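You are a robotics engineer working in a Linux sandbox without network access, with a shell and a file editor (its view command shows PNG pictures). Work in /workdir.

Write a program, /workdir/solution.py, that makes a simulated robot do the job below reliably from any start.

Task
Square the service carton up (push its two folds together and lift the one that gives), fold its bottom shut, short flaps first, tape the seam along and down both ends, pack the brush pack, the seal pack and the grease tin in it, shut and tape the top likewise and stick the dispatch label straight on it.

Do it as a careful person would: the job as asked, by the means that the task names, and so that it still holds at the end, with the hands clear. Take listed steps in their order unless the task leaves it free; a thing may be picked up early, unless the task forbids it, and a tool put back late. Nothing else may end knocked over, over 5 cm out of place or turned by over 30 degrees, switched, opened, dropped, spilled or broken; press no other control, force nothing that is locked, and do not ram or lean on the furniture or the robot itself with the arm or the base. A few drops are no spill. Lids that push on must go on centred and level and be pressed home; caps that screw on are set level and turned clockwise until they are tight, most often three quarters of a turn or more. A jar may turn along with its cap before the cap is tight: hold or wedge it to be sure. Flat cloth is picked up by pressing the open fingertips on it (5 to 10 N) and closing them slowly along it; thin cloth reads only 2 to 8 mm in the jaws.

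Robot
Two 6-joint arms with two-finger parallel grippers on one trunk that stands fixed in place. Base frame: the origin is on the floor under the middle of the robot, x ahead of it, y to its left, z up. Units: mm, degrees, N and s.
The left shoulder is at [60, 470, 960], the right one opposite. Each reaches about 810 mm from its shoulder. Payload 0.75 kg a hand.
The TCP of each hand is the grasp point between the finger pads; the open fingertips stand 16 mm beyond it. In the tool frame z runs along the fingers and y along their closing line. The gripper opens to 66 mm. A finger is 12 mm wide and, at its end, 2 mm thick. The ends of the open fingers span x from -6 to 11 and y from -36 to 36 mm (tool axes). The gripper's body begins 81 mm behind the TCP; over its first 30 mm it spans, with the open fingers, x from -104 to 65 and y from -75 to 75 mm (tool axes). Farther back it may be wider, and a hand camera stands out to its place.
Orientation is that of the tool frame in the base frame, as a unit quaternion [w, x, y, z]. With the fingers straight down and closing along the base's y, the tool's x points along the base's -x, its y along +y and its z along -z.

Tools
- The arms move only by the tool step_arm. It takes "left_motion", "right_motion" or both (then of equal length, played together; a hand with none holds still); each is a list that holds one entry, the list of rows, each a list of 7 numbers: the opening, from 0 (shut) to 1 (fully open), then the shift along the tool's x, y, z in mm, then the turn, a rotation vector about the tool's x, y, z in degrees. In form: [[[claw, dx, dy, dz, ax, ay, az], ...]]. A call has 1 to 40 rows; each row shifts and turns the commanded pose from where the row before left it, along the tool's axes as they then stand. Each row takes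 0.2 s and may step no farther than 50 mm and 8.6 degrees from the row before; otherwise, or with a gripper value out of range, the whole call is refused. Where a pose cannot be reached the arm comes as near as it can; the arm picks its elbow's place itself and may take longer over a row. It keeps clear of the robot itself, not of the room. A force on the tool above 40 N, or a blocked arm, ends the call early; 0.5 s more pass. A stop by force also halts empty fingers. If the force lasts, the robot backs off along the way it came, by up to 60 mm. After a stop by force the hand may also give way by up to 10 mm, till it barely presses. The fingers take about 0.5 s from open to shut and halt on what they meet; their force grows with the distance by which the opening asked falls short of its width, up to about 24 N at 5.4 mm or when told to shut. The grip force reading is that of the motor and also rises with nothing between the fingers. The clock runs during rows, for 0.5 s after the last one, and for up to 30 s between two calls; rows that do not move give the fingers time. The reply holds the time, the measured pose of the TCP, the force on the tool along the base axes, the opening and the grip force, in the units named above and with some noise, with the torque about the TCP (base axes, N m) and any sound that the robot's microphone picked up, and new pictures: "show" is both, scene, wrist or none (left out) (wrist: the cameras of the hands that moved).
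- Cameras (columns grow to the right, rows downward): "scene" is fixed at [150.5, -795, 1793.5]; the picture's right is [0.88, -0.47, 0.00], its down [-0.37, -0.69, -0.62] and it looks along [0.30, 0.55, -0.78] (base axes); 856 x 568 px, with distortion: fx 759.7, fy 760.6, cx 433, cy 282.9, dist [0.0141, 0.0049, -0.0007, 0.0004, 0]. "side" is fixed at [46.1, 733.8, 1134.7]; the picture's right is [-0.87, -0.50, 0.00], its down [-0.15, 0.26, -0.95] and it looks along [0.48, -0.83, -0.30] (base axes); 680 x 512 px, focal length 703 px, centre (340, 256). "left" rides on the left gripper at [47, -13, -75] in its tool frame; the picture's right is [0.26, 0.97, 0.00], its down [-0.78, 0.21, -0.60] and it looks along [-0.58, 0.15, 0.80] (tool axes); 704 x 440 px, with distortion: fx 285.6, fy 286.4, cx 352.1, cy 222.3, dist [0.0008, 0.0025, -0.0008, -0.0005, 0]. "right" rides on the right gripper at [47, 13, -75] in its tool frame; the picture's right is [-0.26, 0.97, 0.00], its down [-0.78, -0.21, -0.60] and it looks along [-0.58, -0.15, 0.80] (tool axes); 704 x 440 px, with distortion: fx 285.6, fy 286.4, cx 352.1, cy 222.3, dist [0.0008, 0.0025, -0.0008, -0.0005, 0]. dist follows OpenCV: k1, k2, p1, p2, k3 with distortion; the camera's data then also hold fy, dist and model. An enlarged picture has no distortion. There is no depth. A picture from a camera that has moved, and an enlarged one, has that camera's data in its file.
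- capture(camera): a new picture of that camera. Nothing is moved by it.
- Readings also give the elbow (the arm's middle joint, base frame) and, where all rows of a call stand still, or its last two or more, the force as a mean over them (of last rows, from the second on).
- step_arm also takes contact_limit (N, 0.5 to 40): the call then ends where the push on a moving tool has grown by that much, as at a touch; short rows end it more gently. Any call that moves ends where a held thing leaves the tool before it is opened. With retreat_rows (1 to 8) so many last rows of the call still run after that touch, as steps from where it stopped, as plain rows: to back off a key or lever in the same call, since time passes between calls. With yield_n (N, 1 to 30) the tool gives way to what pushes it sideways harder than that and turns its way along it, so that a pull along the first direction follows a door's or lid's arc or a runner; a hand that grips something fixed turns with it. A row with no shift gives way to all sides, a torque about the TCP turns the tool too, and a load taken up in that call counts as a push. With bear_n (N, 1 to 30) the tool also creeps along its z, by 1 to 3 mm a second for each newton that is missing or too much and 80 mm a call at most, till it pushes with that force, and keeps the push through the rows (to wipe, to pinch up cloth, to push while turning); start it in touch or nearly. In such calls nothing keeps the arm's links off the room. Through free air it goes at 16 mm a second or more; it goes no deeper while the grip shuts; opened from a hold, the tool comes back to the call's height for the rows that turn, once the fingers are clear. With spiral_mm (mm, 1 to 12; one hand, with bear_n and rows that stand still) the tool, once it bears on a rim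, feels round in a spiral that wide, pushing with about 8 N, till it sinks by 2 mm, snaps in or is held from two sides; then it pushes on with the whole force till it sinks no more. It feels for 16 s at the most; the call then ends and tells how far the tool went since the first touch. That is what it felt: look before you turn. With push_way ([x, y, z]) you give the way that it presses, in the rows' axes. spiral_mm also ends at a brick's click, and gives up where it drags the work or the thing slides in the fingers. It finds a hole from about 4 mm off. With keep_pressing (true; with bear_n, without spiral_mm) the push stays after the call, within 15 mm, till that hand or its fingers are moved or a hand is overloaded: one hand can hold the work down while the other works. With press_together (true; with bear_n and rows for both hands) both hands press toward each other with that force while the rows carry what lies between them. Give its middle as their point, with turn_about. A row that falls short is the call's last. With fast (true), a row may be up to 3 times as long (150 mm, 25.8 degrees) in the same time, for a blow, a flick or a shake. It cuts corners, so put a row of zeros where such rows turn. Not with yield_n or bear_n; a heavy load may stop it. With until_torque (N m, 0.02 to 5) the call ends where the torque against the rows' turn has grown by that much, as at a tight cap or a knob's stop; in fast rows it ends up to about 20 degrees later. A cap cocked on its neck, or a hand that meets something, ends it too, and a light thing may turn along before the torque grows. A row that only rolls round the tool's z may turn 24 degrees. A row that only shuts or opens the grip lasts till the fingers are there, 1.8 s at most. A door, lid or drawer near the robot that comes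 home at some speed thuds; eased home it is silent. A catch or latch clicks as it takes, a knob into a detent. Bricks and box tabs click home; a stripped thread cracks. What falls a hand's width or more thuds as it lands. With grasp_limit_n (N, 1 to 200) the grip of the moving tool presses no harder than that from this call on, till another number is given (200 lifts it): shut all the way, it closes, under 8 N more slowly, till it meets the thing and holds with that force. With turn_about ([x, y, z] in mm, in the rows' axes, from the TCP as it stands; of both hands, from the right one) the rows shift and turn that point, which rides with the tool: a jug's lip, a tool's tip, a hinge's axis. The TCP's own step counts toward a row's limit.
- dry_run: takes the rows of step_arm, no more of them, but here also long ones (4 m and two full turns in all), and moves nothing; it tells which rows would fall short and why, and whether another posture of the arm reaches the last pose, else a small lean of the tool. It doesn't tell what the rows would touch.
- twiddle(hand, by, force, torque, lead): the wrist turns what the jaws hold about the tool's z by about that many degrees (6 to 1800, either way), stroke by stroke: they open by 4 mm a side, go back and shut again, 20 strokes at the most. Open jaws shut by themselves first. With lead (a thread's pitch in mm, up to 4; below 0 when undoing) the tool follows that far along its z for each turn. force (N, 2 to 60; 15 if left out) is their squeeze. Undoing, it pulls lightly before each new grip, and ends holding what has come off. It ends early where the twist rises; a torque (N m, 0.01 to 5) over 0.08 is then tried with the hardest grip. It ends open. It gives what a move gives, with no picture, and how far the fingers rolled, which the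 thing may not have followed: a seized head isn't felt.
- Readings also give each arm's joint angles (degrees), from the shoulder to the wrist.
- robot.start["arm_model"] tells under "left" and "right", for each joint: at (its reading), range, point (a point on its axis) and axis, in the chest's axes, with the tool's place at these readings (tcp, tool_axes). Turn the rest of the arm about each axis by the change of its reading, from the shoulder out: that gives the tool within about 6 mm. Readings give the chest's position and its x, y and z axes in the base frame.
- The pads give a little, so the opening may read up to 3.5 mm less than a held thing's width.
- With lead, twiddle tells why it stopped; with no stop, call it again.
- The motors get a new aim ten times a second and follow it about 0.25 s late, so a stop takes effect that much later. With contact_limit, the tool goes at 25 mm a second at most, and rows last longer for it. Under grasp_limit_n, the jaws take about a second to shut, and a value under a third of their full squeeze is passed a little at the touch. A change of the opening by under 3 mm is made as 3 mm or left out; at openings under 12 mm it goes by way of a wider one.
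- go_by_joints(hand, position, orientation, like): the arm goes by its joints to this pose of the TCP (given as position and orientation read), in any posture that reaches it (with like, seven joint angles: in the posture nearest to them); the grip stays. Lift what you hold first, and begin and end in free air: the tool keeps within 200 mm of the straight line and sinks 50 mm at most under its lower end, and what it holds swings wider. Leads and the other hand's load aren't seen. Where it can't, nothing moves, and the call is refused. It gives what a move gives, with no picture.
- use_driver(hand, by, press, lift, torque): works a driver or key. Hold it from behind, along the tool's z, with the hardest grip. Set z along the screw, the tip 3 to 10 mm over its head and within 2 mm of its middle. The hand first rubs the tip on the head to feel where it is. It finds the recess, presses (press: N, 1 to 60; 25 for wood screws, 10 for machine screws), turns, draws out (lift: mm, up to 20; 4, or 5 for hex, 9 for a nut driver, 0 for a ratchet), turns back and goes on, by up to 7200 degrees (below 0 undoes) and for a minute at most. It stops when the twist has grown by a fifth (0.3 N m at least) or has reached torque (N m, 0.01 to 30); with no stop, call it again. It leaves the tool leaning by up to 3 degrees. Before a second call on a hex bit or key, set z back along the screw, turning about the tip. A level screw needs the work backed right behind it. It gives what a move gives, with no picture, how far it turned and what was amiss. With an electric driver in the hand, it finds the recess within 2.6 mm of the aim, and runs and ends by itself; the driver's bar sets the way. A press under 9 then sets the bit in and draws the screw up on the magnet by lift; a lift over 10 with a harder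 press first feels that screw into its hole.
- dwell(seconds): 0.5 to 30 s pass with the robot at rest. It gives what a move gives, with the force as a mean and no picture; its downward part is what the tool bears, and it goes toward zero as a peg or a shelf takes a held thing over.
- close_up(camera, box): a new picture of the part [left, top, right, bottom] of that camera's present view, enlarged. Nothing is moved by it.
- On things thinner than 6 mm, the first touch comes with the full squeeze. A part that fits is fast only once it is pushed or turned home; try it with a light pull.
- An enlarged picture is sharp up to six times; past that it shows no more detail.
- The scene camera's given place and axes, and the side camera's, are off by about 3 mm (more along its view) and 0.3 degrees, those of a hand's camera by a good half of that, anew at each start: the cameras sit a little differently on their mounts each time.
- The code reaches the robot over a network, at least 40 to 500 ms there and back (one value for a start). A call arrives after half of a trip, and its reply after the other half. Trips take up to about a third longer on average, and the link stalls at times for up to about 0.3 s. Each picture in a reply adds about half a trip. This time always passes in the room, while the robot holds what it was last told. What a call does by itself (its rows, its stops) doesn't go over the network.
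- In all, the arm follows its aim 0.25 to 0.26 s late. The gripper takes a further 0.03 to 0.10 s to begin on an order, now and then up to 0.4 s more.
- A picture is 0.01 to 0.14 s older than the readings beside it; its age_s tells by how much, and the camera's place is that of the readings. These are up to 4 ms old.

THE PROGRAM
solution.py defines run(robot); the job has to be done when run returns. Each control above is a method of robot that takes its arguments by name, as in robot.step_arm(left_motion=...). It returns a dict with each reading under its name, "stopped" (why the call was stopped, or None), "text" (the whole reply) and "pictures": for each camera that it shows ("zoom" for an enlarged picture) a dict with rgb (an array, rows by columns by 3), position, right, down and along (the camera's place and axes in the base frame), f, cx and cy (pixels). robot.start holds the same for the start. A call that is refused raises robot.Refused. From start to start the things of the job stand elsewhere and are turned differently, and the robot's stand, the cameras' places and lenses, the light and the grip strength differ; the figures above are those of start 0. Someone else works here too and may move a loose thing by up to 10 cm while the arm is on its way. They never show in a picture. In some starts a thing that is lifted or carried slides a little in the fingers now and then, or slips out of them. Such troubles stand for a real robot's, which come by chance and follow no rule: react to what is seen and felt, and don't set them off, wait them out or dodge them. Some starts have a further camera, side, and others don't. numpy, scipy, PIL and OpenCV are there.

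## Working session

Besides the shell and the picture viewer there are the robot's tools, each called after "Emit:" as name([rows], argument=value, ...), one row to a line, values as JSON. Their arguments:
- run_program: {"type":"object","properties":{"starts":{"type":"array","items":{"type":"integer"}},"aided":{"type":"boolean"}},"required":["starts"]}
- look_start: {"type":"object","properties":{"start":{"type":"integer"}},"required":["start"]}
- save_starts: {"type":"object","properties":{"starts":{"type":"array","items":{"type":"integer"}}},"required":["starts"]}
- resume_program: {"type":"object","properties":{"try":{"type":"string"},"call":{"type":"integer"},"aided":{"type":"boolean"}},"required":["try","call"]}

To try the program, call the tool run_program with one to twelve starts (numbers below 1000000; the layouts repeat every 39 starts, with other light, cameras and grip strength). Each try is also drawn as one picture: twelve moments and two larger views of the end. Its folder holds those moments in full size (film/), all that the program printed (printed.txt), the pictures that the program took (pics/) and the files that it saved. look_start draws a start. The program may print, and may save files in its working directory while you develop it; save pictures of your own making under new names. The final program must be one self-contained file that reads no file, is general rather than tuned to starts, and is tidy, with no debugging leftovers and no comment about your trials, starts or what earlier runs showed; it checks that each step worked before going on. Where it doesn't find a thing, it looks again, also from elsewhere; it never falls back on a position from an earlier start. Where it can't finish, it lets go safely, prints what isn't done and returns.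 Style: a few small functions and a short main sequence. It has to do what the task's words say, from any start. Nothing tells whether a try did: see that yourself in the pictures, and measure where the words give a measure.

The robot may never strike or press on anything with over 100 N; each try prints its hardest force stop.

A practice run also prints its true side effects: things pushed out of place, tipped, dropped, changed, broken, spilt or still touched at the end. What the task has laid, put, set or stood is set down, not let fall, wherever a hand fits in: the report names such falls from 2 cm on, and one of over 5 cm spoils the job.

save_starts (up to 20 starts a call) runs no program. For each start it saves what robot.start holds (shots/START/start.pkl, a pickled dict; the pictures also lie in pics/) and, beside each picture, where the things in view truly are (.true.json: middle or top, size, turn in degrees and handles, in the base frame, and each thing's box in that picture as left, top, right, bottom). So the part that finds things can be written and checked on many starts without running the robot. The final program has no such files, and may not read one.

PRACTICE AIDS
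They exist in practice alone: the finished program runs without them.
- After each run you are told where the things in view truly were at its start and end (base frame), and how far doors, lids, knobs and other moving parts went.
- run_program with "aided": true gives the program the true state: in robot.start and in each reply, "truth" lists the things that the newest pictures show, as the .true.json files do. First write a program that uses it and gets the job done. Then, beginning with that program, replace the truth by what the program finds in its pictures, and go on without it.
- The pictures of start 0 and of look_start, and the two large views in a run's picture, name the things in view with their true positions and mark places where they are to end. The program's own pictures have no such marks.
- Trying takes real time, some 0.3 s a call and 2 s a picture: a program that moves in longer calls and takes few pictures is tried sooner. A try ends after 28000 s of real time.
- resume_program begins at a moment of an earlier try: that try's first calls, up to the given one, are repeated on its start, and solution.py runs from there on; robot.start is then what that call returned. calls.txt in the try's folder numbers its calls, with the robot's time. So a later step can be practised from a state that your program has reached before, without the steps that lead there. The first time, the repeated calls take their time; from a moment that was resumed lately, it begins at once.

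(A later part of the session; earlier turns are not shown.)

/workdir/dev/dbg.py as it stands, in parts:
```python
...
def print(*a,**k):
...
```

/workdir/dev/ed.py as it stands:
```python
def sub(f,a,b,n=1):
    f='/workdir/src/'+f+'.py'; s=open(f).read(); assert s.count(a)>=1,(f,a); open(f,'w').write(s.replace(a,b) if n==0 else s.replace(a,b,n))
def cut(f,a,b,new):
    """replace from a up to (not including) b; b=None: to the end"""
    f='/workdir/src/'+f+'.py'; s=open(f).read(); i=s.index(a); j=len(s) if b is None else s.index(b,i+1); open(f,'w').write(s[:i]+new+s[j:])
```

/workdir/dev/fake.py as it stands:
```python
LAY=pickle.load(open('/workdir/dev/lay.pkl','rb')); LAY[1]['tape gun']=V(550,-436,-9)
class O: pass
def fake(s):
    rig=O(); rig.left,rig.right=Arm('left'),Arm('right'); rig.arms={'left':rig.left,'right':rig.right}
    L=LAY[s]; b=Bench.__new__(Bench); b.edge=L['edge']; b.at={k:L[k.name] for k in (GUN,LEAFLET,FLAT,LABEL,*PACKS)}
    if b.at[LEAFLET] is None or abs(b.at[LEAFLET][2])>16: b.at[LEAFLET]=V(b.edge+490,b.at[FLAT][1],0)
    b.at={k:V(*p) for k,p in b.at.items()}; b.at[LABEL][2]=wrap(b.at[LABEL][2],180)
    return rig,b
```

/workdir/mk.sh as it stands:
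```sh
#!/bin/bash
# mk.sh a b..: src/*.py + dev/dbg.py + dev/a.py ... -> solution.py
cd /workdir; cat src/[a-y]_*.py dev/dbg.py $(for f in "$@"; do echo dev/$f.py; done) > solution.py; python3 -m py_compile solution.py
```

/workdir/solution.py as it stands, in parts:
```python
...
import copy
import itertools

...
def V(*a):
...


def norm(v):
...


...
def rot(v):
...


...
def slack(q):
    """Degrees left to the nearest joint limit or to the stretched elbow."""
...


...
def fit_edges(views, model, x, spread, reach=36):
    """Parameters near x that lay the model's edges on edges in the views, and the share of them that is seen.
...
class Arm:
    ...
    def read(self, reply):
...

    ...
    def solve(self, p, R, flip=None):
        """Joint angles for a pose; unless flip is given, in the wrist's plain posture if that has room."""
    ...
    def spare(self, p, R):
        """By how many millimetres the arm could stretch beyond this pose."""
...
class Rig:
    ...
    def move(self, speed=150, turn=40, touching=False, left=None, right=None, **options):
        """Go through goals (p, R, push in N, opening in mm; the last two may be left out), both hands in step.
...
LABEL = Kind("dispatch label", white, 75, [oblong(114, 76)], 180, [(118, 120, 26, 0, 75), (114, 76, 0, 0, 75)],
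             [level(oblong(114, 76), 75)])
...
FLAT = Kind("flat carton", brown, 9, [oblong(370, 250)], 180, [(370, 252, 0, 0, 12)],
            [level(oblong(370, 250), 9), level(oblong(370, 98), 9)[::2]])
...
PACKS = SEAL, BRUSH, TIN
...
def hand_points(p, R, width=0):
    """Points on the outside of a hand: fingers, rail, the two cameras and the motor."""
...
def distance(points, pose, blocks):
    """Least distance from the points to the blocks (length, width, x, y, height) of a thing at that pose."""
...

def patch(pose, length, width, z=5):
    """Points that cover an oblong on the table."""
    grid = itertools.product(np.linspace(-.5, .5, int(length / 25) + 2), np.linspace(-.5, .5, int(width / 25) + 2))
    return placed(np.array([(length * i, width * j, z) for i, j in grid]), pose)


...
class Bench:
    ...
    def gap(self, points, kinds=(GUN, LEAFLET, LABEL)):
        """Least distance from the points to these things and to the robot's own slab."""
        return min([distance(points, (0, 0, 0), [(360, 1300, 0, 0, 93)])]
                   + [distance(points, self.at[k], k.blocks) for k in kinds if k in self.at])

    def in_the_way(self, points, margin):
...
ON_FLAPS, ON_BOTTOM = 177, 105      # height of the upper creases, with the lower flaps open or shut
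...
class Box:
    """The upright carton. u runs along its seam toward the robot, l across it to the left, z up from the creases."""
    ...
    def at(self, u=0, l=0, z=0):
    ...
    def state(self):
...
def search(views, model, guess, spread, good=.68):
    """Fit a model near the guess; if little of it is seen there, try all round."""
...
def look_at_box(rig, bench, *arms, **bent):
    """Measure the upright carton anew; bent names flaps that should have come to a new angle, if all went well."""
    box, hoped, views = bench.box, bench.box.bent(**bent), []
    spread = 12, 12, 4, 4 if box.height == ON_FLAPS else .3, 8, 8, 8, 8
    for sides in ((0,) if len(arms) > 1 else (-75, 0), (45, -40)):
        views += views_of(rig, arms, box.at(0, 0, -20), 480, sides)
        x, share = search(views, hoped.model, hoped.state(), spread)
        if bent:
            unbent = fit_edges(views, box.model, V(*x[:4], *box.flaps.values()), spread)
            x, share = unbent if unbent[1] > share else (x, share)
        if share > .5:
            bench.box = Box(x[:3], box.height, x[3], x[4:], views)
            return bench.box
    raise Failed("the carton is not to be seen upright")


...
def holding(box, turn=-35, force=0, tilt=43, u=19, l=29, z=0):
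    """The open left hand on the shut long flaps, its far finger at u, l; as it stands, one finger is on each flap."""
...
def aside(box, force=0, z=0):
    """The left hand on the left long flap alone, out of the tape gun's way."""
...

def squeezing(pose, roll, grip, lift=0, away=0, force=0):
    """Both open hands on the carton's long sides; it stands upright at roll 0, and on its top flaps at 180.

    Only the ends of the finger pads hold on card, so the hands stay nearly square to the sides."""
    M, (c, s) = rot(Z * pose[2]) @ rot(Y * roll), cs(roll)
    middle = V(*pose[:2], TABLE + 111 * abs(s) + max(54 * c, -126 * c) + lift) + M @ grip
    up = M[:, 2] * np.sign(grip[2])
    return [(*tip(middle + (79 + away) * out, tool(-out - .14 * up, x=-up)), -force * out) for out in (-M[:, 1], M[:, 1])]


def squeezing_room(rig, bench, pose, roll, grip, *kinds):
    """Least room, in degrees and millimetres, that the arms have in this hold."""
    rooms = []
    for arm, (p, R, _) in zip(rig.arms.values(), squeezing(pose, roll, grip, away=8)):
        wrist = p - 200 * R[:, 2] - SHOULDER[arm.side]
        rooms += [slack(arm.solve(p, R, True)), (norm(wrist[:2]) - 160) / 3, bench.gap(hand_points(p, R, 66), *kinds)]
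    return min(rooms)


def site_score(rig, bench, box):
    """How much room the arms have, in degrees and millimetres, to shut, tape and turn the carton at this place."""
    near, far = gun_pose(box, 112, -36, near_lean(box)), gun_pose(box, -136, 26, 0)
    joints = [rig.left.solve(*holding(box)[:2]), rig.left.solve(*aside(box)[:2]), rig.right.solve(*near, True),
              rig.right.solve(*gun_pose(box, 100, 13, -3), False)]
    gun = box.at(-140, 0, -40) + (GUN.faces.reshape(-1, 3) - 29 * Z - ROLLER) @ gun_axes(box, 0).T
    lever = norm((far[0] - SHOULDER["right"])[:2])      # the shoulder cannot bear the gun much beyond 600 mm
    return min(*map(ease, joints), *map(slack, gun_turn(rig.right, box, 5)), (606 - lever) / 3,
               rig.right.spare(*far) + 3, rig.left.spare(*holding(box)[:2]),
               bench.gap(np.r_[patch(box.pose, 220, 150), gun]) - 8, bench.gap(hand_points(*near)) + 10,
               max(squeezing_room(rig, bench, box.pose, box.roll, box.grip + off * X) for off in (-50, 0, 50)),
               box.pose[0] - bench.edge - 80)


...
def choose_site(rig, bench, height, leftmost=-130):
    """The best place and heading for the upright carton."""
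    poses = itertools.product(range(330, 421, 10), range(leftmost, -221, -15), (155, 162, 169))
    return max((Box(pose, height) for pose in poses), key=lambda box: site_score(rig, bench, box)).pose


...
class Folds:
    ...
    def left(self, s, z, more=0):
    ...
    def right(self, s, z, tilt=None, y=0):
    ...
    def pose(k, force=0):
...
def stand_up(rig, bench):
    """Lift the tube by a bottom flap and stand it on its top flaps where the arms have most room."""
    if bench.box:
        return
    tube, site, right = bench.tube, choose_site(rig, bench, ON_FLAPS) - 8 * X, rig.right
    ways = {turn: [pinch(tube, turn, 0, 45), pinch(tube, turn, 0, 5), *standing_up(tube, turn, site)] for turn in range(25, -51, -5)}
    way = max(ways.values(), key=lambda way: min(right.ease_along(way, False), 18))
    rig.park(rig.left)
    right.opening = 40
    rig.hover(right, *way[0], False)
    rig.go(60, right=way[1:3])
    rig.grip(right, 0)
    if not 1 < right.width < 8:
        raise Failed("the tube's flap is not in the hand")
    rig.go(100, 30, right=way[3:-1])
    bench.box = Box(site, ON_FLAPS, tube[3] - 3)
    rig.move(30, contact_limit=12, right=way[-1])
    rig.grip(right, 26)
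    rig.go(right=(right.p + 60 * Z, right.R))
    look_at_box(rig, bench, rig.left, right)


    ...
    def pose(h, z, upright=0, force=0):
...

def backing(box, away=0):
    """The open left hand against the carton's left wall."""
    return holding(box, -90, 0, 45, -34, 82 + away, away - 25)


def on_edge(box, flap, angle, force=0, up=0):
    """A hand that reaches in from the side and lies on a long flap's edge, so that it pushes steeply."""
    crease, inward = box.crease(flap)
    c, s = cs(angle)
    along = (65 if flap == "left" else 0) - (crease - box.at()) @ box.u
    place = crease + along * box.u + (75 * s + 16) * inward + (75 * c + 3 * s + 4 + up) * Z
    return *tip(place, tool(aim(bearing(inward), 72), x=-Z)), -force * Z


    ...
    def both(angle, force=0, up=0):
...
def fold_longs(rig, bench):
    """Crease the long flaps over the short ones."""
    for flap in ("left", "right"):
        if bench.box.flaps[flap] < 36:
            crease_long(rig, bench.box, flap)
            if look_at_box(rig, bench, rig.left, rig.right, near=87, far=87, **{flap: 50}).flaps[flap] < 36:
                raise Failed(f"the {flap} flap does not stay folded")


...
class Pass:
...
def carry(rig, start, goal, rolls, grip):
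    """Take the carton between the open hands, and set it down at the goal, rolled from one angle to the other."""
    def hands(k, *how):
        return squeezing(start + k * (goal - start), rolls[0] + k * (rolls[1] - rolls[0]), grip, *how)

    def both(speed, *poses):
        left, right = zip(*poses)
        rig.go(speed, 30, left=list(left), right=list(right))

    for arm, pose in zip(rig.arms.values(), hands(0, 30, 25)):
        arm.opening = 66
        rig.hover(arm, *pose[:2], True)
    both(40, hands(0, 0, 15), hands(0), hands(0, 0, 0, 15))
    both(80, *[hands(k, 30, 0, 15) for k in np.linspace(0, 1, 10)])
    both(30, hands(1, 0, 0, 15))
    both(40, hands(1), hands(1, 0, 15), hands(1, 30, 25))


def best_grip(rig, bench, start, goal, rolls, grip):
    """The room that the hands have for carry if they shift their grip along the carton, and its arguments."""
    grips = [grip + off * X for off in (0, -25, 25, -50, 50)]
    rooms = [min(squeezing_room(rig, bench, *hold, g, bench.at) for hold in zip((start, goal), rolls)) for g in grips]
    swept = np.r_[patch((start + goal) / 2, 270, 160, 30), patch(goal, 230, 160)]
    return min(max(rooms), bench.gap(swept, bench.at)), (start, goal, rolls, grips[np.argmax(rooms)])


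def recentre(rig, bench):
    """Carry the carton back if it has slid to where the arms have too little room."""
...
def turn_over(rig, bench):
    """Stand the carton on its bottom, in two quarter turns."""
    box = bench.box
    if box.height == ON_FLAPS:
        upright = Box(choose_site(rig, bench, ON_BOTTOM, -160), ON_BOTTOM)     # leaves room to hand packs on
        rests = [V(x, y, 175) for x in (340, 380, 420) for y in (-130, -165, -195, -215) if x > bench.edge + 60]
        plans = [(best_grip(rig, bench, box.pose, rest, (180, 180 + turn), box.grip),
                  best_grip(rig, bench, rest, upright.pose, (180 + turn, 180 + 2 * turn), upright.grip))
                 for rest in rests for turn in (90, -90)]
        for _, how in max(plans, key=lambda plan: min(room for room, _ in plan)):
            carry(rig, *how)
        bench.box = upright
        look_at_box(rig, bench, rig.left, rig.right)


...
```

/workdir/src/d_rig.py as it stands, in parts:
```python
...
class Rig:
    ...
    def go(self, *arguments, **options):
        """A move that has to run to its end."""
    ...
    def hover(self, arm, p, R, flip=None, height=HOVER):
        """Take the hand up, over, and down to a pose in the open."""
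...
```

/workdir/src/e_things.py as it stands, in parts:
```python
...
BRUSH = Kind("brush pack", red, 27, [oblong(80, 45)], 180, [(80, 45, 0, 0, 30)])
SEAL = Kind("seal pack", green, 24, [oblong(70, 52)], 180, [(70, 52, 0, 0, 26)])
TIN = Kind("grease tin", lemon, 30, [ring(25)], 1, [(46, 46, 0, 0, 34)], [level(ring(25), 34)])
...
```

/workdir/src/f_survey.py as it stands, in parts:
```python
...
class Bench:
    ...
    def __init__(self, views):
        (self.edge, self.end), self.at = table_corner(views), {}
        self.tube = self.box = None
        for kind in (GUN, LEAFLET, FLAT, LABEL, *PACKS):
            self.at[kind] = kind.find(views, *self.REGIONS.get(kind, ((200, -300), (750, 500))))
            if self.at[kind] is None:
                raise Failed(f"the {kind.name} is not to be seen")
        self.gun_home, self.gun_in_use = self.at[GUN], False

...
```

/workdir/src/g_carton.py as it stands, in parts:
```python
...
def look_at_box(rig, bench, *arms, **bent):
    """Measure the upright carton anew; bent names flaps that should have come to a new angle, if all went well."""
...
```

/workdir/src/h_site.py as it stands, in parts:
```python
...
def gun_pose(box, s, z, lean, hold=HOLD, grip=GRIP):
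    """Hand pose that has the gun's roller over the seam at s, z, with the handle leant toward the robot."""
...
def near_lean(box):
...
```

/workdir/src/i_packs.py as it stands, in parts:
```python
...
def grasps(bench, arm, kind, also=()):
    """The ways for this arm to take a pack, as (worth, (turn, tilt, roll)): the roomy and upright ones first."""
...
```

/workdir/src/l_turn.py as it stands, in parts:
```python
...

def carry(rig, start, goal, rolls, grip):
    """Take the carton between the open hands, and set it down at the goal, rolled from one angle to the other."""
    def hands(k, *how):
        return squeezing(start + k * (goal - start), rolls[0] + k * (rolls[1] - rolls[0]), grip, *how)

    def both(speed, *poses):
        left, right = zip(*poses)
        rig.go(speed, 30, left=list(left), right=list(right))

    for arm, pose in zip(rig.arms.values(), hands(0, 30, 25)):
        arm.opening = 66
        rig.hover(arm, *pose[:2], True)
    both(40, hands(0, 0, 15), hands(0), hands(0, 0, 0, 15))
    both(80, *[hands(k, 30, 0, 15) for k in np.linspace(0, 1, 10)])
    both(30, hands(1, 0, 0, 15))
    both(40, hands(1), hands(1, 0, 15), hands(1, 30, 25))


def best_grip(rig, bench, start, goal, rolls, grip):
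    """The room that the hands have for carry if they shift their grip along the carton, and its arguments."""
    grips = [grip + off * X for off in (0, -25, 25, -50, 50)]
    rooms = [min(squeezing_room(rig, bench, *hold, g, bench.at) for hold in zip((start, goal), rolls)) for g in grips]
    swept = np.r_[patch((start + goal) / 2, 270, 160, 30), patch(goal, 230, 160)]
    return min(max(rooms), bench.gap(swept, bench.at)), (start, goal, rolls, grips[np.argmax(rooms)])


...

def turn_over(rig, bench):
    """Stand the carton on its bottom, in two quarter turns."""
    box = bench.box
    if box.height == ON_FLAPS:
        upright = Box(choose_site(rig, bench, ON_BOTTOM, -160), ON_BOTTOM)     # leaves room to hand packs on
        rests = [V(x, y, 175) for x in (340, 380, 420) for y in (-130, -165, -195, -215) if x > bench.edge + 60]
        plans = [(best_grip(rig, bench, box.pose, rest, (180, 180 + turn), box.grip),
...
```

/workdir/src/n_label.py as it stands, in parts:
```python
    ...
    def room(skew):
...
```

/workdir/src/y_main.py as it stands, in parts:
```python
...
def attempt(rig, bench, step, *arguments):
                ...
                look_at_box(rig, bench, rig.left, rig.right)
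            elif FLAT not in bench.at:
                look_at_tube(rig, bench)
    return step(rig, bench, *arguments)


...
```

```bash
cd /workdir; cat src/[a-y]_*.py > solution.py; cat >> solution.py <<'E'
def run(robot):
    import re
    r = robot.start
    for side in ("right", "left"):
        w, *xyz = r[side + "_orientation"]; R0 = Rotation.from_quat([*xyz, w]).as_matrix(); p0 = V(*r[side + "_position"])
        for roll in ((0, -90) if side == "right" else (0,)):
          for dx, dy in ((-40, 0), (-20, 0), (0, 0), (20, 0), (40, 0), (0, 60), (20, -40)):
            R = R0 @ rot(Z * roll)
            rows = [[1, *(R0.T @ V(dx, dy, 40)), 0, 0, roll]] + [[1, *(R.T @ (-10 * Z)), 0, 0, 0]] * 14
            t = robot.dry_run(**{side + "_motion": [[[float(v) for v in x] for x in rows]]})["text"]
            m = re.search(r"row (\d+)[^\n]{0,50}", t)
            p = p0 + V(dx, dy, 40 - 10 * (int(m[1]) - 1)) if m else p0 + V(dx, dy, -100)
            print(side[0], roll, p.round(), R[:, 0].round(), "gap", round(distance(hand_points(p, R, 66), (0, 0, 0), [(360, 1300, 0, 0, 93)])), m[0][-38:] if m else "-")
E
sed -i 's/^import itertools/import itertools/' solution.py; python3 -m py_compile solution.py
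```

```text
(no output)
```

Emit:
resume_program(try="101_start123", call=336)

```text
start 123: the program ran to its end; ended at 1157 s after 21 calls; force stops 0; side effects: sk carton is still touched; sk carton back is still touched; picture: runs/104_start123/film.png
truly, at the start (base frame, mm): service carton middle [426.0, -293.0, 742.0], turned -101.0 degrees; brush pack middle [390.0, 146.0, 755.0], turned 69.0 degrees; service carton inside top [383.0, -284.0, 818.0], turned -101.0 degrees; seal pack middle [292.0, -101.0, 753.0], turned 168.0 degrees; grease tin middle [292.0, 79.0, 757.0], turned -111.0 degrees; dispatch label middle [440.0, -50.0, 815.0], turned -90.0 degrees; service carton front bottom flap middle [339.0, -276.0, 742.0], turned to 0.0 degrees (shut 90.0, open 0.0); service carton left bottom flap middle [350.0, -242.0, 748.0], turned to 0.0 degrees (shut 90.0, open 0.0); service carton back bottom flap middle [311.0, -423.0, 751.0], turned to 0.0 degrees (shut 90.0, open 0.0); label feeder middle [466.0, -50.0, 777.0], turned -90.0 degrees; service carton right bottom flap middle [308.0, -458.0, 744.0], turned to -0.0 degrees (shut 90.0, open 0.0); service carton left wall middle [433.0, -258.0, 748.0], turned to 2.0 degrees (shut 90.0, open 0.0); service carton back wall middle [398.0, -440.0, 751.0], turned to 178.0 degrees (shut 90.0, open 0.0); service carton right wall middle [391.0, -474.0, 744.0], turned to 2.0 degrees (shut 90.0, open 0.0); service carton front top flap middle [514.0, -309.0, 742.0], turned to 0.0 degrees (shut 90.0, open 0.0); service carton left top flap middle [516.0, -274.0, 748.0], turned to 0.0 degrees (shut 90.0, open 0.0)
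truly, at the end (base frame, mm): service carton middle [340.0, -118.0, 887.0], turned 11.0 degrees; brush pack middle [390.0, 146.0, 755.0], turned 69.0 degrees; service carton inside top [291.0, -192.0, 886.0], turned 11.0 degrees; grease tin middle [292.0, 79.0, 757.0], turned -111.0 degrees; dispatch label middle [440.0, -50.0, 815.0], turned -90.0 degrees; service carton back wall middle [332.0, -272.0, 884.0], turned to 90.9 degrees (shut 90.0, open 0.0); service carton front bottom flap middle [288.0, -154.0, 886.0], turned to 90.3 degrees (shut 90.0, open 0.0); service carton back bottom flap middle [283.0, -231.0, 883.0], turned to 90.2 degrees (shut 90.0, open 0.0); service carton left bottom flap middle [288.0, -192.0, 958.0], turned to 90.0 degrees (shut 90.0, open 0.0); service carton front top flap middle [429.0, -123.0, 889.0], turned to -0.2 degrees (shut 90.0, open 0.0); service carton back top flap middle [420.0, -277.0, 886.0], turned to -0.6 degrees (shut 90.0, open 0.0); service carton left wall middle [333.0, -196.0, 998.0], turned to 89.2 degrees (shut 90.0, open 0.0); service carton right wall middle [338.0, -195.0, 774.0], turned to 89.2 degrees (shut 90.0, open 0.0); service carton left top flap middle [418.0, -200.0, 999.0], turned to 1.1 degrees (shut 90.0, open 0.0); service carton right top flap middle [423.0, -199.0, 776.0], turned to 0.0 degrees (shut 90.0, open 0.0); label feeder middle [466.0, -50.0, 777.0], turned -90.0 degrees
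truly, parts that move: service carton front bottom flap turns from 90 (shut) to 0 (open) degrees: 0 at the start, 0 to 90.3 on the way, 90.3 at the end; service carton left bottom flap turns from 90 (shut) to 0 (open) degrees: 0 at the start, 0 to 90 on the way, 90 at the end; service carton back bottom flap turns from 90 (shut) to 0 (open) degrees: 0 at the start, 0 to 90.2 on the way, 90.2 at the end; service carton right bottom flap turns from 90 (shut) to 0 (open) degrees: -0 at the start, -0 to 90 on the way, 90 at the end; service carton left wall turns from 90 (shut) to 0 (open) degrees: 2 at the start, 2 to 89.2 on the way, 89.2 at the end; service carton back wall turns from 90 (shut) to 0 (open) degrees: 178 at the start, 90.9 to 178 on the way, 90.9 at the end; service carton right wall turns from 90 (shut) to 0 (open) degrees: 2 at the start, 2 to 89.2 on the way, 89.2 at the end; service carton front top flap turns from 90 (shut) to 0 (open) degrees: 0 at the start, -0.2 to 0 on the way, -0.2 at the end
r 0 [ 235. -278.  906.] [ 1. -0. -0.] gap 11 , 10, 11, 12, 13, 14, 15 (row 5: the a
r 0 [ 255. -278.  876.] [ 1. -0. -0.] gap 25  12, 13, 14, 15 (row 8: the arm would 
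r 0 [ 275. -278.  846.] [ 1. -0. -0.] gap -3 , 15 (row 11: the arm would meet the r
r 0 [ 295. -278.  846.] [ 1. -0. -0.] gap -3 , 15 (row 11: the arm would meet the r
r 0 [ 315. -278.  806.] [ 1. -0. -0.] gap 14 -
r 0 [ 275. -218.  846.] [ 1. -0. -0.] gap -3 , 15 (row 11: the arm would meet the r
r 0 [ 295. -318.  846.] [ 1. -0. -0.] gap -3 , 15 (row 11: the arm would meet the r
r -90 [ 235. -278.  946.] [ 0. -0.  1.] gap 15 , 6, 7, 8, 9, 10, 11, 12, 13, 14, 15 (
r -90 [ 255. -278.  906.] [ 0. -0.  1.] gap 31 , 10, 11, 12, 13, 14, 15 (row 5: joint
r -90 [ 275. -278.  896.] [ 0. -0.  1.] gap 40 0, 11, 12, 13, 14, 15 (row 6: joint 6 
r -90 [ 295. -278.  876.] [ 0. -0.  1.] gap 33  12, 13, 14, 15 (row 8: joint 6 at its
r -90 [ 315. -278.  856.] [ 0. -0.  1.] gap 47 , 14, 15 (row 10: joint 6 at its end (
r -90 [ 275. -218.  886.] [ 0. -0.  1.] gap 30 11, 12, 13, 14, 15 (row 7: joint 6 at 
r -90 [ 295. -318.  866.] [ 0. -0.  1.] gap 28 , 13, 14, 15 (row 9: joint 6 at its en
l 0 [263. -99. 841.] [ 1.  0. -0.] gap -5 , 15 (row 11: the arm would meet the r
l 0 [283. -99. 841.] [ 1.  0. -0.] gap -5 , 15 (row 11: the arm would meet the r
l 0 [303. -99. 841.] [ 1.  0. -0.] gap 14 , 15 (row 11: the arm would meet the r
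l 0 [323. -99. 801.] [ 1.  0. -0.] gap 34 -
l 0 [343. -99. 801.] [ 1.  0. -0.] gap 54 -
l 0 [303. -39. 841.] [ 1.  0. -0.] gap 14 , 15 (row 11: the arm would meet the r
l 0 [ 323. -139.  801.] [ 1.  0. -0.] gap 34 -
```

```bash
cd /workdir; cp bak/final_101.py solution.py
```

```text
(no output)
```

```bash
cd /workdir; ls runs/101_start141/pics | sed -n '28,60p' | tr '\n' ' '; awk '$4!="step_arm"{printf "%s:%s@%d ", $1, substr($4,1,2), $2}' runs/101_start141/calls.txt | cut -c700-1500; cat src/c_fit.py | sed -n 40,92p
```

```text
039_left.png 047_right.json 047_right.png 050_right.json 050_right.png 054_right.json 054_right.png 058_right.json 058_right.png 062_right.json 062_right.png 066_right.json 066_right.png 069_right.json 069_right.png 073_right.json 073_right.png 080_right.json 080_right.png 084_zoom.json 084_zoom.png 089_left.json 089_left.png 092_zoom.json 092_zoom.png 095_left.json 095_left.png 101_left.json 101_left.png 102_zoom.json 102_zoom.png 132_right.json 132_right.png :ca@567 202:dw@630 206:dw@642 207:ca@642 209:dw@647 210:ca@647 212:cl@655 216:dw@702 221:dw@716 222:ca@717 224:dw@723 225:ca@723 227:cl@731 239:dw@787 243:dw@801 244:ca@801 246:cl@809 249:dw@823 250:ca@823 256:dw@838 257:ca@838 259:cl@846 261:dw@850 262:ca@850 274:dw@911 278:dw@924 279:ca@925 281:cl@932 284:dw@949 285:ca@949 291:dw@964 292:ca@964 294:cl@971 296:dw@974 297:ca@974 309:dw@1034 313:dw@1048 314:ca@1048 316:cl@1055 319:dw@1072 320:ca@1072 326:dw@1086 327:ca@1087 329:cl@1094 331:dw@1097 332:ca@1097 344:dw@1157 348:dw@1170 349:ca@1170 351:cl@1178 354:dw@1194 355:ca@1194 
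    c = colours(view, grid).mean(1)
    step = c[:, 2:] - c[:, :-2]
    grey = step.mean(2, keepdims=True)
    g = (grey[..., 0] ** 2 + 4 * ((step - grey) ** 2).sum(2)) / .08 ** 2
    seen = ~hidden(view.p, P, faces) & np.isfinite(g[:, reach]) & ((P - view.p) @ view.R[:, 2] > 30)
    profiles = np.float32(np.nan_to_num(g / (1 + g)))
    return profiles - cv2.blur(profiles, (15, 1)) * .7, across, seen


def fit_edges(views, model, x, spread, reach=36):
    """Parameters near x that lay the model's edges on edges in the views, and the share of them that is seen.

    model(x) gives its edges (n, 2, 3) and the faces (m, 4, 3) that may hide them."""
    x0, x, spread, rng = V(*x), V(*x), V(*spread), np.random.default_rng(0)
    ends = model(x)[0]
    cuts = [np.arange(4, norm(b - a) - 3, 8) / norm(b - a) for a, b in ends]
    which, part = np.repeat(np.arange(len(ends)), list(map(len, cuts))), np.concatenate(cuts)[:, None]

    def points(x):
        e = model(x)[0][which]
        return e[:, 0] * (1 - part) + e[:, 1] * part

    for width, blurs in ((1, (5, 4, 3, 3, 2, 2, 1.5, 1.5)), (.25, (1.5, 1.2, 1, 1, .7, .7))):
        P, (ends, faces) = points(x), model(x)
        moves = np.array([(points(x + d * .1) - P) * 10 for d in np.diag(spread)])
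        found = [contrast(v, P, ends[which, 1] - ends[which, 0], faces, reach) for v in views]
        profiles = np.concatenate([profiles[seen] for profiles, _, seen in found])
        gains = np.float32(np.concatenate([(moves * across).sum(2)[:, seen] for _, across, seen in found], 1))
        if len(profiles) < 20:
            return x, 0.0
        mean, cov, rows = 0 * x, np.eye(len(x)) * width ** 2, np.arange(len(profiles))
        for blur in blurs:
            soft = cv2.GaussianBlur(profiles, (0, 1), blur, borderType=cv2.BORDER_CONSTANT) * max(1, blur) ** .5
            tries = rng.multivariate_normal(mean, cov, 1200)
            at = np.clip(np.float32(tries) @ gains + reach + .5, 0, 2 * reach).astype(int)
            score = soft[rows, at].sum(1) - .5 * ((tries + (x - x0) / spread) ** 2).sum(1)
            best = tries[np.argsort(score)[-40:]]
            mean, cov = best.mean(0), np.cov(best.T) * 1.5 + np.eye(len(x)) * 1e-4
        x = x + mean * spread
    at = np.clip(mean @ gains + reach + .5, 0, 2 * reach).astype(int)
    return x, float((cv2.dilate(profiles, np.ones((1, 3)))[rows, at] > .15).mean())


def sheet(o, a, b):
    """Corners of the parallelogram that a and b span from o."""
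    return np.array([o, o + a, o + a + b, o + b])


def outlined(faces):
    faces = np.array(faces)
    return np.stack([faces, np.roll(faces, -1, 1)], 2).reshape(-1, 2, 3), faces
```

```bash
cd /workdir; python3 - <<'E'
from PIL import Image
import glob
fs=sorted(f for f in glob.glob('runs/101_start141/pics/*.png') if 170<=int(f.split('/')[-1][:3])<=250 and 'left' not in f)
print([f.split('/')[-1] for f in fs])
W=Image.new('RGB',(1200,750))
for i,f in enumerate(fs[-9:]): W.paste(Image.open(f).resize((400,250)),(i%3*400,i//3*250))
W.save('/tmp/m.png')
E
awk '$4!="step_arm"{printf "%s:%s@%d ", $1, substr($4,1,2), $2}' runs/101_start141/calls.txt | cut -c480-720
```

```text
['176_right.png', '177_zoom.png', '203_right.png', '205_zoom.png', '228_right.png', '231_zoom.png', '249_right.png']
:dw@349 126:ca@349 128:cl@357 131:dw@371 132:ca@371 135:go@379 141:dw@396 142:ca@396 143:cl@396 161:dw@465 165:dw@475 166:ca@475 168:cl@483 170:go@485 172:dw@492 173:ca@492 188:dw@545 189:ca@545 191:cl@553 194:dw@567 195:ca@567 202:dw@630 20
```

View /tmp/m.png

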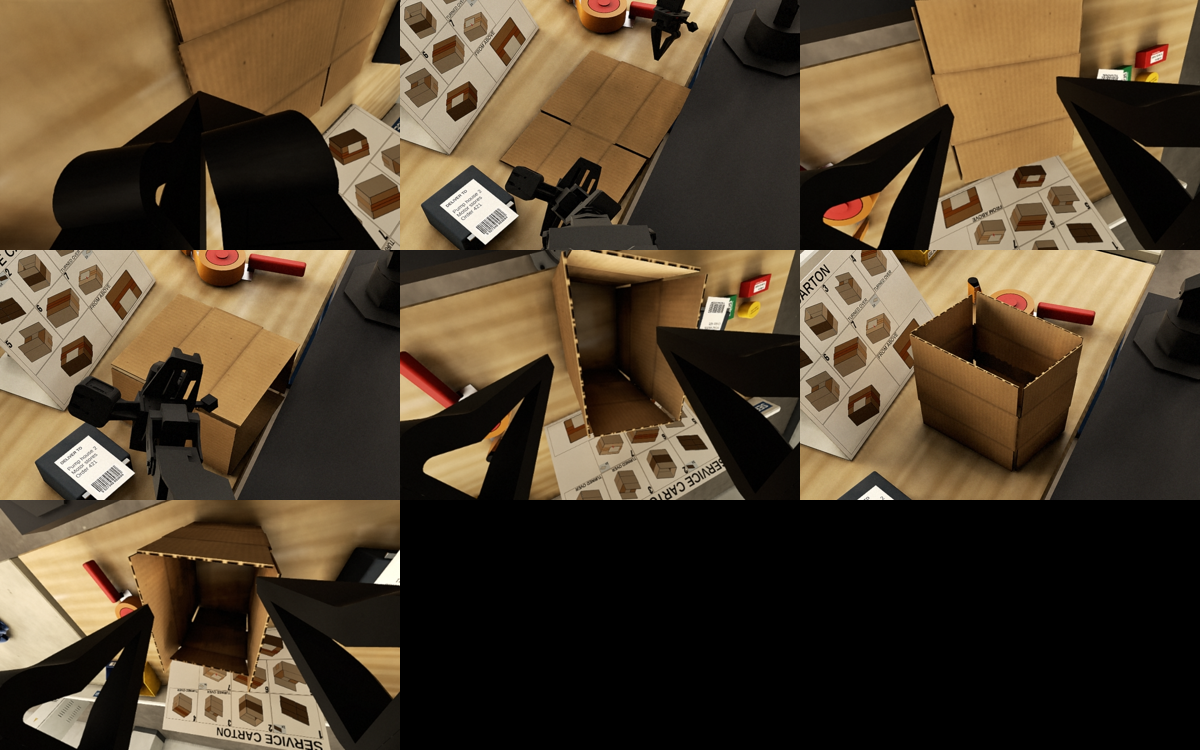

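```bash
cd /workdir; python3 - <<'E'
from PIL import Image
import glob
fs=sorted(f for f in glob.glob('runs/101_start141/pics/*.png') if 250<int(f.split('/')[-1][:3])<=345 and 'left' not in f)
print([f.split('/')[-1] for f in fs])
W=Image.new('RGB',(1200,500))
for i,f in enumerate(fs[:6]): W.paste(Image.open(f).resize((400,250)),(i%3*400,i//3*250))
W.save('/tmp/m.png')
E
```

```text
['252_right.png', '254_zoom.png', '266_right.png', '269_right.png', '271_zoom.png', '290_right.png', '292_zoom.png', '304_right.png', '306_zoom.png', '328_right.png', '330_zoom.png', '341_right.png', '343_zoom.png']
```

View /tmp/m.png

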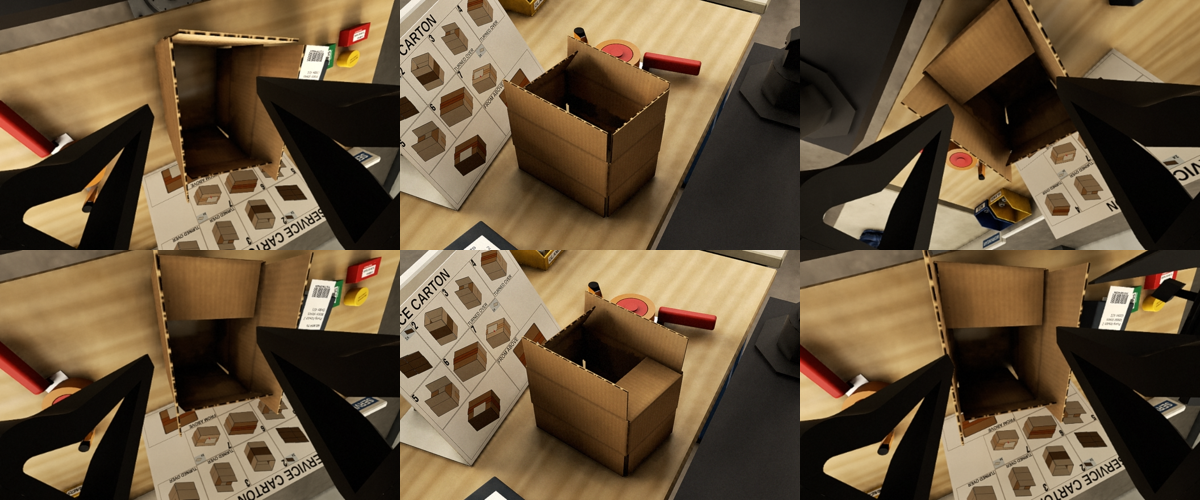

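```bash
cd /workdir; cat > /tmp/e.py <<'E'
exec(open('/workdir/dev/ed.py').read())
# flaps: in-between hypotheses
sub('g_carton','''        if bent:
            unbent = fit_edges(views, box.model, V(*x[:4], *box.flaps.values()), spread)
            x, share = unbent if unbent[1] > share else (x, share)
''','''        change = (hoped.state() - box.state())[4:]
        for k in np.linspace(0, 1, int(np.ceil(np.abs(change).max() / 27)), False):      # they may have come only part way
            less = Box(x[:3], box.height, x[3], box.state()[4:] + k * change)
            x, share = max((x, share), fit_edges(views, less.model, less.state(), spread), key=lambda fit: fit[1])
''')
# slab
sub('f_survey','''        return min([distance(points, (0, 0, 0), [(360, 1300, 0, 0, 93)])]
                   + [distance(points, self.at[k], k.blocks) for k in kinds if k in self.at])
''','''        return min([slab_gap(points)] + [distance(points, self.at[k], k.blocks) for k in kinds if k in self.at])
''')
sub('f_survey','''def patch(pose''','''def slab_gap(points):
    return distance(points, (0, 0, 0), [(360, 1300, 0, 0, 93)])


def patch(pose''')
sub('h_site','''        rooms += [slack(arm.solve(p, R, True)), (norm(wrist[:2]) - 160) / 3, bench.gap(hand_points(p, R, 66), *kinds)]
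''','''        hand = hand_points(p, R, 66)
        rooms += [slack(arm.solve(p, R, True)), (norm(wrist[:2]) - 160) / 3, bench.gap(hand, *kinds), slab_gap(hand) - 28]
''')
# backing
cut('k_close','def backing(','def on_edge','')
sub('h_site','''def squeezing(pose''','''def backing(box, away=0):
    """The open left hand against the carton's left wall."""
    return holding(box, -90, 0, 60 if box.height == ON_FLAPS else 45, -34, 82 + away, away - 25)


def squeezing(pose''')
sub('h_site','''               rig.right.spare(*far) + 3, rig.left.spare(*holding(box)[:2]),
''','''               rig.right.spare(*far) + 3, rig.left.spare(*holding(box)[:2]),
               *((rig.left.spare(*pose[:2]) - 6) / 2 for pose in (aside(box), backing(box))),
''')
sub('h_site','(155, 162, 169))','(163, 169, 175))')
sub('k_close','''        if bench.box.flaps[flap] < 36:
            crease_long''','''        if bench.box.flaps[flap] < 36:
            recentre(rig, bench)
            crease_long''')
sub('j_square','''    tube, site, right = bench.tube, choose_site(rig, bench, ON_FLAPS) - 8 * X, rig.right
''','''    tube, right = bench.tube, rig.right
    site = choose_site(rig, bench, ON_FLAPS) - V(16, 12, -4)        # it swings out as it is set down, and drifts while folded
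''')
# carry
sub('l_turn','''    both(30, hands(1, 0, 0, 15))
    both(40, hands(1), hands(1, 0, 15), hands(1, 30, 25))
''','''    rig.move(30, **dict(zip(rig.arms, hands(1, 0, 0, 15))))      # if it has sagged in the hands, it meets the table early
    lift = max(0, rig.right.p[2] - hands(1)[1][0][2] - 3)
    both(40, hands(1, lift), hands(1, lift, 15), hands(1, 30, 25))
''')
sub('l_turn','''    grips = [grip + off * X for off in (0, -25, 25, -50, 50)]
    rooms = [min(squeezing_room(rig, bench, *hold, g, bench.at) for hold in zip((start, goal), rolls)) for g in grips]
''','''    grips = [grip + off * X for off in (0, -25, 25, -50, 50)]
    rooms = [min(14 - abs(g[0]) / 10, *(squeezing_room(rig, bench, *hold, g, bench.at) for hold in zip((start, goal), rolls)))
             for g in grips]
''')
sub('l_turn','''for x in (340, 380, 420) for y''','''for x in range(340, 421, 20) for y''')
E
python3 /tmp/e.py; ./mk.sh main; cp solution.py /tmp/sol_dev.py; cat > /tmp/a.py <<'E'
import sys
exec(open('/workdir/dev/off.py').read()); exec(open('/workdir/dev/fake.py').read())
for s in map(int,sys.argv[1:]):
    rig,b=fake(s); b.end=440; t=time.time()
    for k in(FLAT,*PACKS): del b.at[k]
    site=choose_site(rig,b,ON_FLAPS); box=Box(site+V(10,5,-2),ON_FLAPS); up=Box(choose_site(rig,b,ON_BOTTOM,-160),ON_BOTTOM)
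    rests=[V(x,y,175) for x in range(340,421,20) for y in (-130,-165,-195,-215) if x>b.edge+60]
    plans=[(best_grip(rig,b,box.pose,r,(180,180+t),box.grip),best_grip(rig,b,r,up.pose,(180+t,180+2*t),up.grip)) for r in rests for t in(90,-90)]
    P=max(plans,key=lambda p:min(r for r,_ in p))
    print(s,int(b.edge),b.at[LABEL][:2].round().astype(int),site.astype(int),round(site_score(rig,b,Box(site,ON_FLAPS))),round(site_score(rig,b,box)),up.pose.astype(int),round(site_score(rig,b,up)),round(site_score(rig,b,Box(up.pose+V(18,0,1),ON_BOTTOM))),'rest',P[0][1][1][:2].astype(int),P[0][1][2][1],[(round(r),int(h[3][0])) for r,h in P],f'{time.time()-t:.0f}s')
E
seq 0 38 | xargs -P2 -n5 python3 /tmp/a.py | sort -n | sed 's/  */ /g; s/\[ /[/g'
```

```text
0 292 [540 150] [390 -160 163] 15 12 [390 -175 169] 13 7 rest [400 -130] 270 [(12, 0), (10, 25)] 2s
1 252 [525 218] [360 -175 169] 22 19 [350 -160 175] 16 13 rest [400 -130] 270 [(14, 0), (10, 25)] 2s
2 204 [506 -1] [350 -175 169] 23 21 [330 -160 175] 16 13 rest [340 -130] 270 [(9, 50), (14, 0)] 2s
3 296 [544 84] [390 -160 163] 14 12 [390 -175 169] 13 7 rest [400 -130] 270 [(12, 0), (9, 50)] 2s
4 296 [540 50] [390 -160 163] 14 12 [390 -175 169] 13 7 rest [400 -130] 270 [(12, 0), (9, 50)] 2s
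5 304 [521 95] [400 -160 163] 12 9 [400 -175 169] 10 4 rest [400 -130] 270 [(12, -25), (9, 50)] 2s
6 208 [443 -51] [350 -205 163] 11 8 [350 -190 175] 0 -1 rest [380 -195] 270 [(3, 25), (0, 50)] 2s
7 296 [452 76] [390 -160 163] 14 12 [390 -190 169] 12 6 rest [400 -165] 270 [(6, 0), (9, 50)] 2s
8 300 [556 -29] [400 -160 163] 12 9 [400 -175 169] 10 4 rest [400 -165] 270 [(8, -25), (9, 50)] 2s
9 252 [547 -24] [360 -175 169] 22 19 [350 -160 175] 16 13 rest [340 -130] 270 [(9, 50), (14, 0)] 2s
10 248 [468 37] [350 -160 169] 22 20 [360 -190 175] 10 6 rest [340 -130] 270 [(9, 50), (9, 50)] 2s
11 304 [540 100] [400 -160 163] 12 9 [400 -175 169] 10 4 rest [400 -130] 270 [(12, -25), (9, 50)] 2s
12 252 [505 35] [360 -175 169] 22 19 [370 -175 175] 16 10 rest [340 -130] 270 [(9, 50), (11, 25)] 2s
13 296 [574 -11] [390 -160 163] 14 12 [390 -175 169] 13 7 rest [400 -165] 270 [(12, 0), (9, 50)] 2s
14 292 [533 1] [390 -160 163] 15 12 [390 -175 169] 13 7 rest [400 -165] 270 [(12, 0), (9, 50)] 2s
15 296 [564 152] [390 -160 163] 14 12 [390 -175 169] 13 7 rest [400 -130] 270 [(12, 0), (10, 25)] 2s
16 296 [540 50] [390 -160 163] 14 12 [390 -175 169] 13 7 rest [400 -130] 270 [(12, 0), (9, 50)] 2s
17 252 [490 100] [360 -175 169] 22 19 [350 -160 175] 16 13 rest [340 -130] 90 [(9, -50), (9, -50)] 2s
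18 244 [512 63] [350 -175 169] 23 21 [350 -175 175] 16 15 rest [340 -130] 270 [(9, 50), (14, 0)] 2s
19 252 [436 -9] [360 -175 169] 22 19 [350 -160 175] 0 -1 rest [340 -165] 270 [(9, 50), (0, 50)] 2s
20 292 [597 102] [390 -160 163] 15 12 [390 -175 169] 13 7 rest [400 -130] 270 [(12, 0), (10, 25)] 2s
21 204 [494 96] [350 -175 169] 23 21 [330 -160 175] 16 16 rest [340 -165] 270 [(9, 50), (10, 0)] 2s
22 244 [526 19] [350 -175 169] 23 21 [350 -160 175] 16 13 rest [340 -130] 270 [(9, 50), (14, 0)] 2s
23 244 [446 27] [350 -175 169] 23 21 [330 -205 169] 6 -5 rest [400 -215] 90 [(0, -50), (6, 0)] 2s
24 208 [417 146] [350 -175 169] 23 21 [330 -175 175] 16 16 rest [340 -130] 270 [(9, 50), (11, 0)] 2s
25 248 [490 50] [350 -160 169] 22 20 [370 -175 175] 16 8 rest [340 -130] 270 [(9, 50), (9, 50)] 2s
26 300 [602 46] [400 -160 163] 12 9 [400 -175 169] 10 4 rest [400 -130] 270 [(12, -25), (10, 25)] 2s
27 304 [604 -40] [400 -160 163] 12 9 [400 -175 169] 10 4 rest [400 -130] 270 [(11, -25), (10, 25)] 2s
28 296 [564 64] [390 -160 163] 14 12 [390 -175 169] 13 7 rest [400 -130] 270 [(12, 0), (10, 25)] 2s
29 252 [547 -13] [360 -175 169] 22 19 [350 -160 175] 16 13 rest [340 -130] 270 [(9, 50), (14, 0)] 2s
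30 296 [575 96] [390 -160 163] 14 12 [390 -175 169] 13 7 rest [400 -130] 270 [(12, 0), (10, 25)] 2s
31 248 [418 96] [350 -160 169] 22 20 [370 -175 175] 13 10 rest [340 -130] 270 [(9, 50), (9, 50)] 2s
32 296 [507 131] [390 -160 163] 14 12 [390 -175 169] 13 7 rest [400 -130] 270 [(12, 0), (10, 25)] 2s
33 292 [490 0] [390 -160 163] 15 12 [380 -160 175] 8 1 rest [400 -165] 270 [(6, 0), (9, 50)] 2s
34 304 [518 99] [400 -160 163] 12 9 [400 -175 169] 10 4 rest [400 -130] 270 [(12, -25), (9, 50)] 2s
35 248 [490 100] [350 -160 169] 22 20 [350 -160 175] 16 13 rest [340 -165] 270 [(9, 50), (12, 25)] 2s
36 204 [460 98] [350 -175 169] 23 21 [330 -175 175] 16 16 rest [340 -165] 270 [(9, 50), (10, 0)] 2s
37 252 [450 47] [360 -175 169] 22 19 [340 -205 169] 8 6 rest [400 -195] 90 [(4, -50), (6, 0)] 2s
38 256 [490 100] [360 -175 169] 22 19 [360 -175 175] 16 13 rest [340 -130] 270 [(9, 50), (9, 50)] 2s
```

```bash
cd /workdir; cat > /tmp/e.py <<'E'
exec(open('/workdir/dev/ed.py').read())
sub('h_site','(163, 169, 175))','(163, 169))')
sub('l_turn','14 - abs(g[0]) / 10','13 - abs(g[0]) / 7')
cut('l_turn','def carry(','def best_grip','''def carry(rig, start, goal, rolls, grip):
    """Take the carton between the open hands, and set it down at the goal, rolled from one angle to the other."""
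    def hands(k, *how):
        return squeezing(start + k * (goal - start), rolls[0] + k * (rolls[1] - rolls[0]), grip, *how)

    def both(*poses):
        return dict(zip(rig.arms, map(list, zip(*poses))))

    for arm, pose in zip(rig.arms.values(), hands(0, 30, 25)):
        arm.opening = 66
        rig.hover(arm, *pose[:2], True)
    rig.go(40, 30, **both(hands(0, 0, 15), hands(0), hands(0, 0, 0, 15)))
    rig.go(80, 30, **both(*[hands(k, 30, 0, 15) for k in np.linspace(0, 1, 10)]))
    stopped = rig.move(30, **both(hands(1, 0, 0, 15)))      # if it has sagged in the hands, it meets the table early
    lift = rig.right.p[2] - hands(1)[1][0][2] if stopped else 0
    rig.move(40, 30, **both(hands(1, lift), hands(1, lift, 15), hands(1, 30, 25)))


''')
cut('l_turn','def turn_over(',None,'''def quarter_turns(rig, bench):
    """The arguments of carry that lay the carton on one end, and those that stand it on its bottom from there."""
    box, upright = bench.box, Box(choose_site(rig, bench, ON_BOTTOM, -160), ON_BOTTOM)     # leaves room to hand packs on
    rests = [V(x, y, 175) for x in range(340, 421, 20) for y in (-130, -165, -195, -215) if x > bench.edge + 60]
    plans = [(best_grip(rig, bench, box.pose, rest, (180, 180 + turn), box.grip),
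              best_grip(rig, bench, rest, upright.pose, (180 + turn, 180 + 2 * turn), upright.grip))
             for rest in rests for turn in (90, -90)]
    return [how for _, how in max(plans, key=lambda plan: sorted(room for room, _ in plan))]


def turn_over(rig, bench):
    """Stand the carton on its bottom, in two quarter turns."""
    if bench.box and bench.box.height == ON_FLAPS:
        first, bench.second_turn = quarter_turns(rig, bench)
        carry(rig, *first)
        bench.box = None
    if not bench.box:
        carry(rig, *bench.second_turn)
        bench.box = Box(bench.second_turn[1], ON_BOTTOM)
    look_at_box(rig, bench, rig.left, rig.right)


''')
sub('f_survey','self.tube = self.box = None','self.tube = self.box = self.second_turn = None')
sub('y_main','''            elif FLAT not in bench.at:
''','''            elif step is stand_up:
''')
E
python3 /tmp/e.py; ./mk.sh main; sed -i 's/P=max(plans,key=lambda p:min(r for r,_ in p))/P=max(plans,key=lambda p:sorted(r for r,_ in p))/' /tmp/a.py; echo 0 2 5 6 10 12 19 23 33 37 | xargs -P2 -n5 python3 /tmp/a.py | sort -n | sed 's/  */ /g; s/\[ /[/g'; cat > /tmp/b.py <<'E'
exec(open('/workdir/dev/off.py').read()); exec(open('/workdir/dev/fake.py').read())
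rig,b=fake(19); b.end=440; del b.at[FLAT]; b.box=Box((340,-216,169),ON_BOTTOM); b.at[BRUSH]=V(377,-91,-32); b.at[SEAL]=V(374,271,30); b.at[TIN]=V(334,331,0)
print(BRUSH.blocks,SEAL.blocks,TIN.blocks,LABEL.blocks)
for a in rig.arms.values(): print([(round(r),h) for r,h in grasps(b,a,BRUSH,b.box.room())[:4]],[(round(r),h) for r,h in grasps(b,a,BRUSH)[:2]])
for x in(330,350):
  for h in(ON_FLAPS,ON_BOTTOM):
    box=Box((x,-175,169),h); print(x,h,slab_gap(hand_points(*gun_pose(box,112,-36,near_lean(box)))).round(),slab_gap(hand_points(*gun_pose(box,142,-36,near_lean(box)))).round())
E
python3 /tmp/b.py; grep -n "spy(" dev/dbg.py | cut -c1-120
```

```text
0 292 [540 150] [390 -160 163] 15 12 [390 -175 169] 13 7 rest [400 -130] 270 [(12, 0), (9, 25)] 2s
2 204 [506 -1] [350 -175 169] 23 21 [380 -160 169] 10 1 rest [400 -165] 270 [(13, 0), (6, 50)] 2s
5 304 [521 95] [400 -160 163] 12 9 [400 -175 169] 10 4 rest [400 -130] 270 [(10, 0), (6, 50)] 1s
6 208 [443 -51] [350 -205 163] 11 8 [370 -190 169] -1 -1 rest [380 -195] 270 [(3, 25), (-1, 50)] 2s
10 248 [468 37] [350 -160 169] 22 20 [340 -205 169] 8 6 rest [400 -130] 90 [(6, -50), (6, 0)] 2s
12 252 [505 35] [360 -175 169] 22 19 [380 -190 169] 11 6 rest [400 -165] 270 [(9, 0), (6, 50)] 2s
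19 252 [436 -9] [360 -175 169] 22 19 [370 -175 169] -6 -21 rest [340 -165] 270 [(6, 50), (-6, 50)] 2s
23 244 [446 27] [350 -175 169] 23 21 [330 -205 169] 6 -5 rest [400 -215] 90 [(0, -50), (6, 0)] 2s
33 292 [490 0] [390 -160 163] 15 12 [380 -205 169] 5 3 rest [400 -165] 270 [(6, 0), (5, 50)] 2s
37 252 [450 47] [360 -175 169] 22 19 [340 -205 169] 8 6 rest [400 -195] 90 [(4, -50), (6, 0)] 2s
[(80, 45, 0, 0, 30)] [(70, 52, 0, 0, 26)] [(46, 46, 0, 0, 34)] [(118, 120, 26, 0, 75), (114, 76, 0, 0, 75)]
[(-26, (0, 42, -16)), (-28, (180, -30, 16)), (-30, (0, 30, -16)), (-35, (180, -15, 16))] [(-7, (0, 30, 0)), (-8, (180, -30, -8))]
[(-26, (0, 42, -16)), (-28, (180, -30, 16)), (-30, (0, 30, -16)), (-35, (180, -15, 16))] [(-7, (0, 30, 0)), (-8, (180, -15, 0))]
330 177 54.0 54.0
330 105 6.0 6.0
350 177 54.0 54.0
350 105 6.0 6.0
94:def spy(name,fmt):
109:spy('Bench.locate',lambda r,b,rig,k,*a:f'{k.name} {r} true {tr(k)}')
110:spy('search',lambda r,*a:f'{r[0].round()} share {r[1]:.2f} true {truebox()} {cstate()}')
111:spy('squaring_plan',lambda r,rig,b:f'{b.at[FLAT]} -> {r[0]} {r[1]}')
112:spy('choose_site',lambda r,rig,b,h,*a:f'{r} score {site_score(rig,b,Box(r,h)):.0f}')
113:spy('lay_tape',lambda r,rig,*a:f"{r} "+rig.heard.replace('heard: ','|').replace('rip, ','r').replace('rip','r'))
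114:spy('take_gun',lambda r,rig,*a:f"grip {rig.reply['right_grasp_force']} q{rig.right.taken_at.round()}")
115:spy('site_score',lambda r,*a:f'{r:.0f}' if 'recentre' in where() else '')
116:spy('push_folds',lambda r,rig,b,f:f'{f.length:.0f} {V(*r)}')
117:spy('Kind.find',lambda r,k,*a:f'{k.name} {r} true {tr(k)}' if 'confirm' in str([f.name for f in traceback.extract_st
119:spy('Rig.grip',lambda r,s,a,w,*f:f'{a.side[0]} {a.width:.1f} {s.reply[a.side+"_grasp_force"]}' if w==0 else '')
120:spy('Box.taped',lambda r,b:f'{r}')
127:spy('Pass.sight',_sight)
134:spy('Box.shows',lambda r,b,k:f'{k.name} {r} {16*D.tv[0].sum():.0f}')
```

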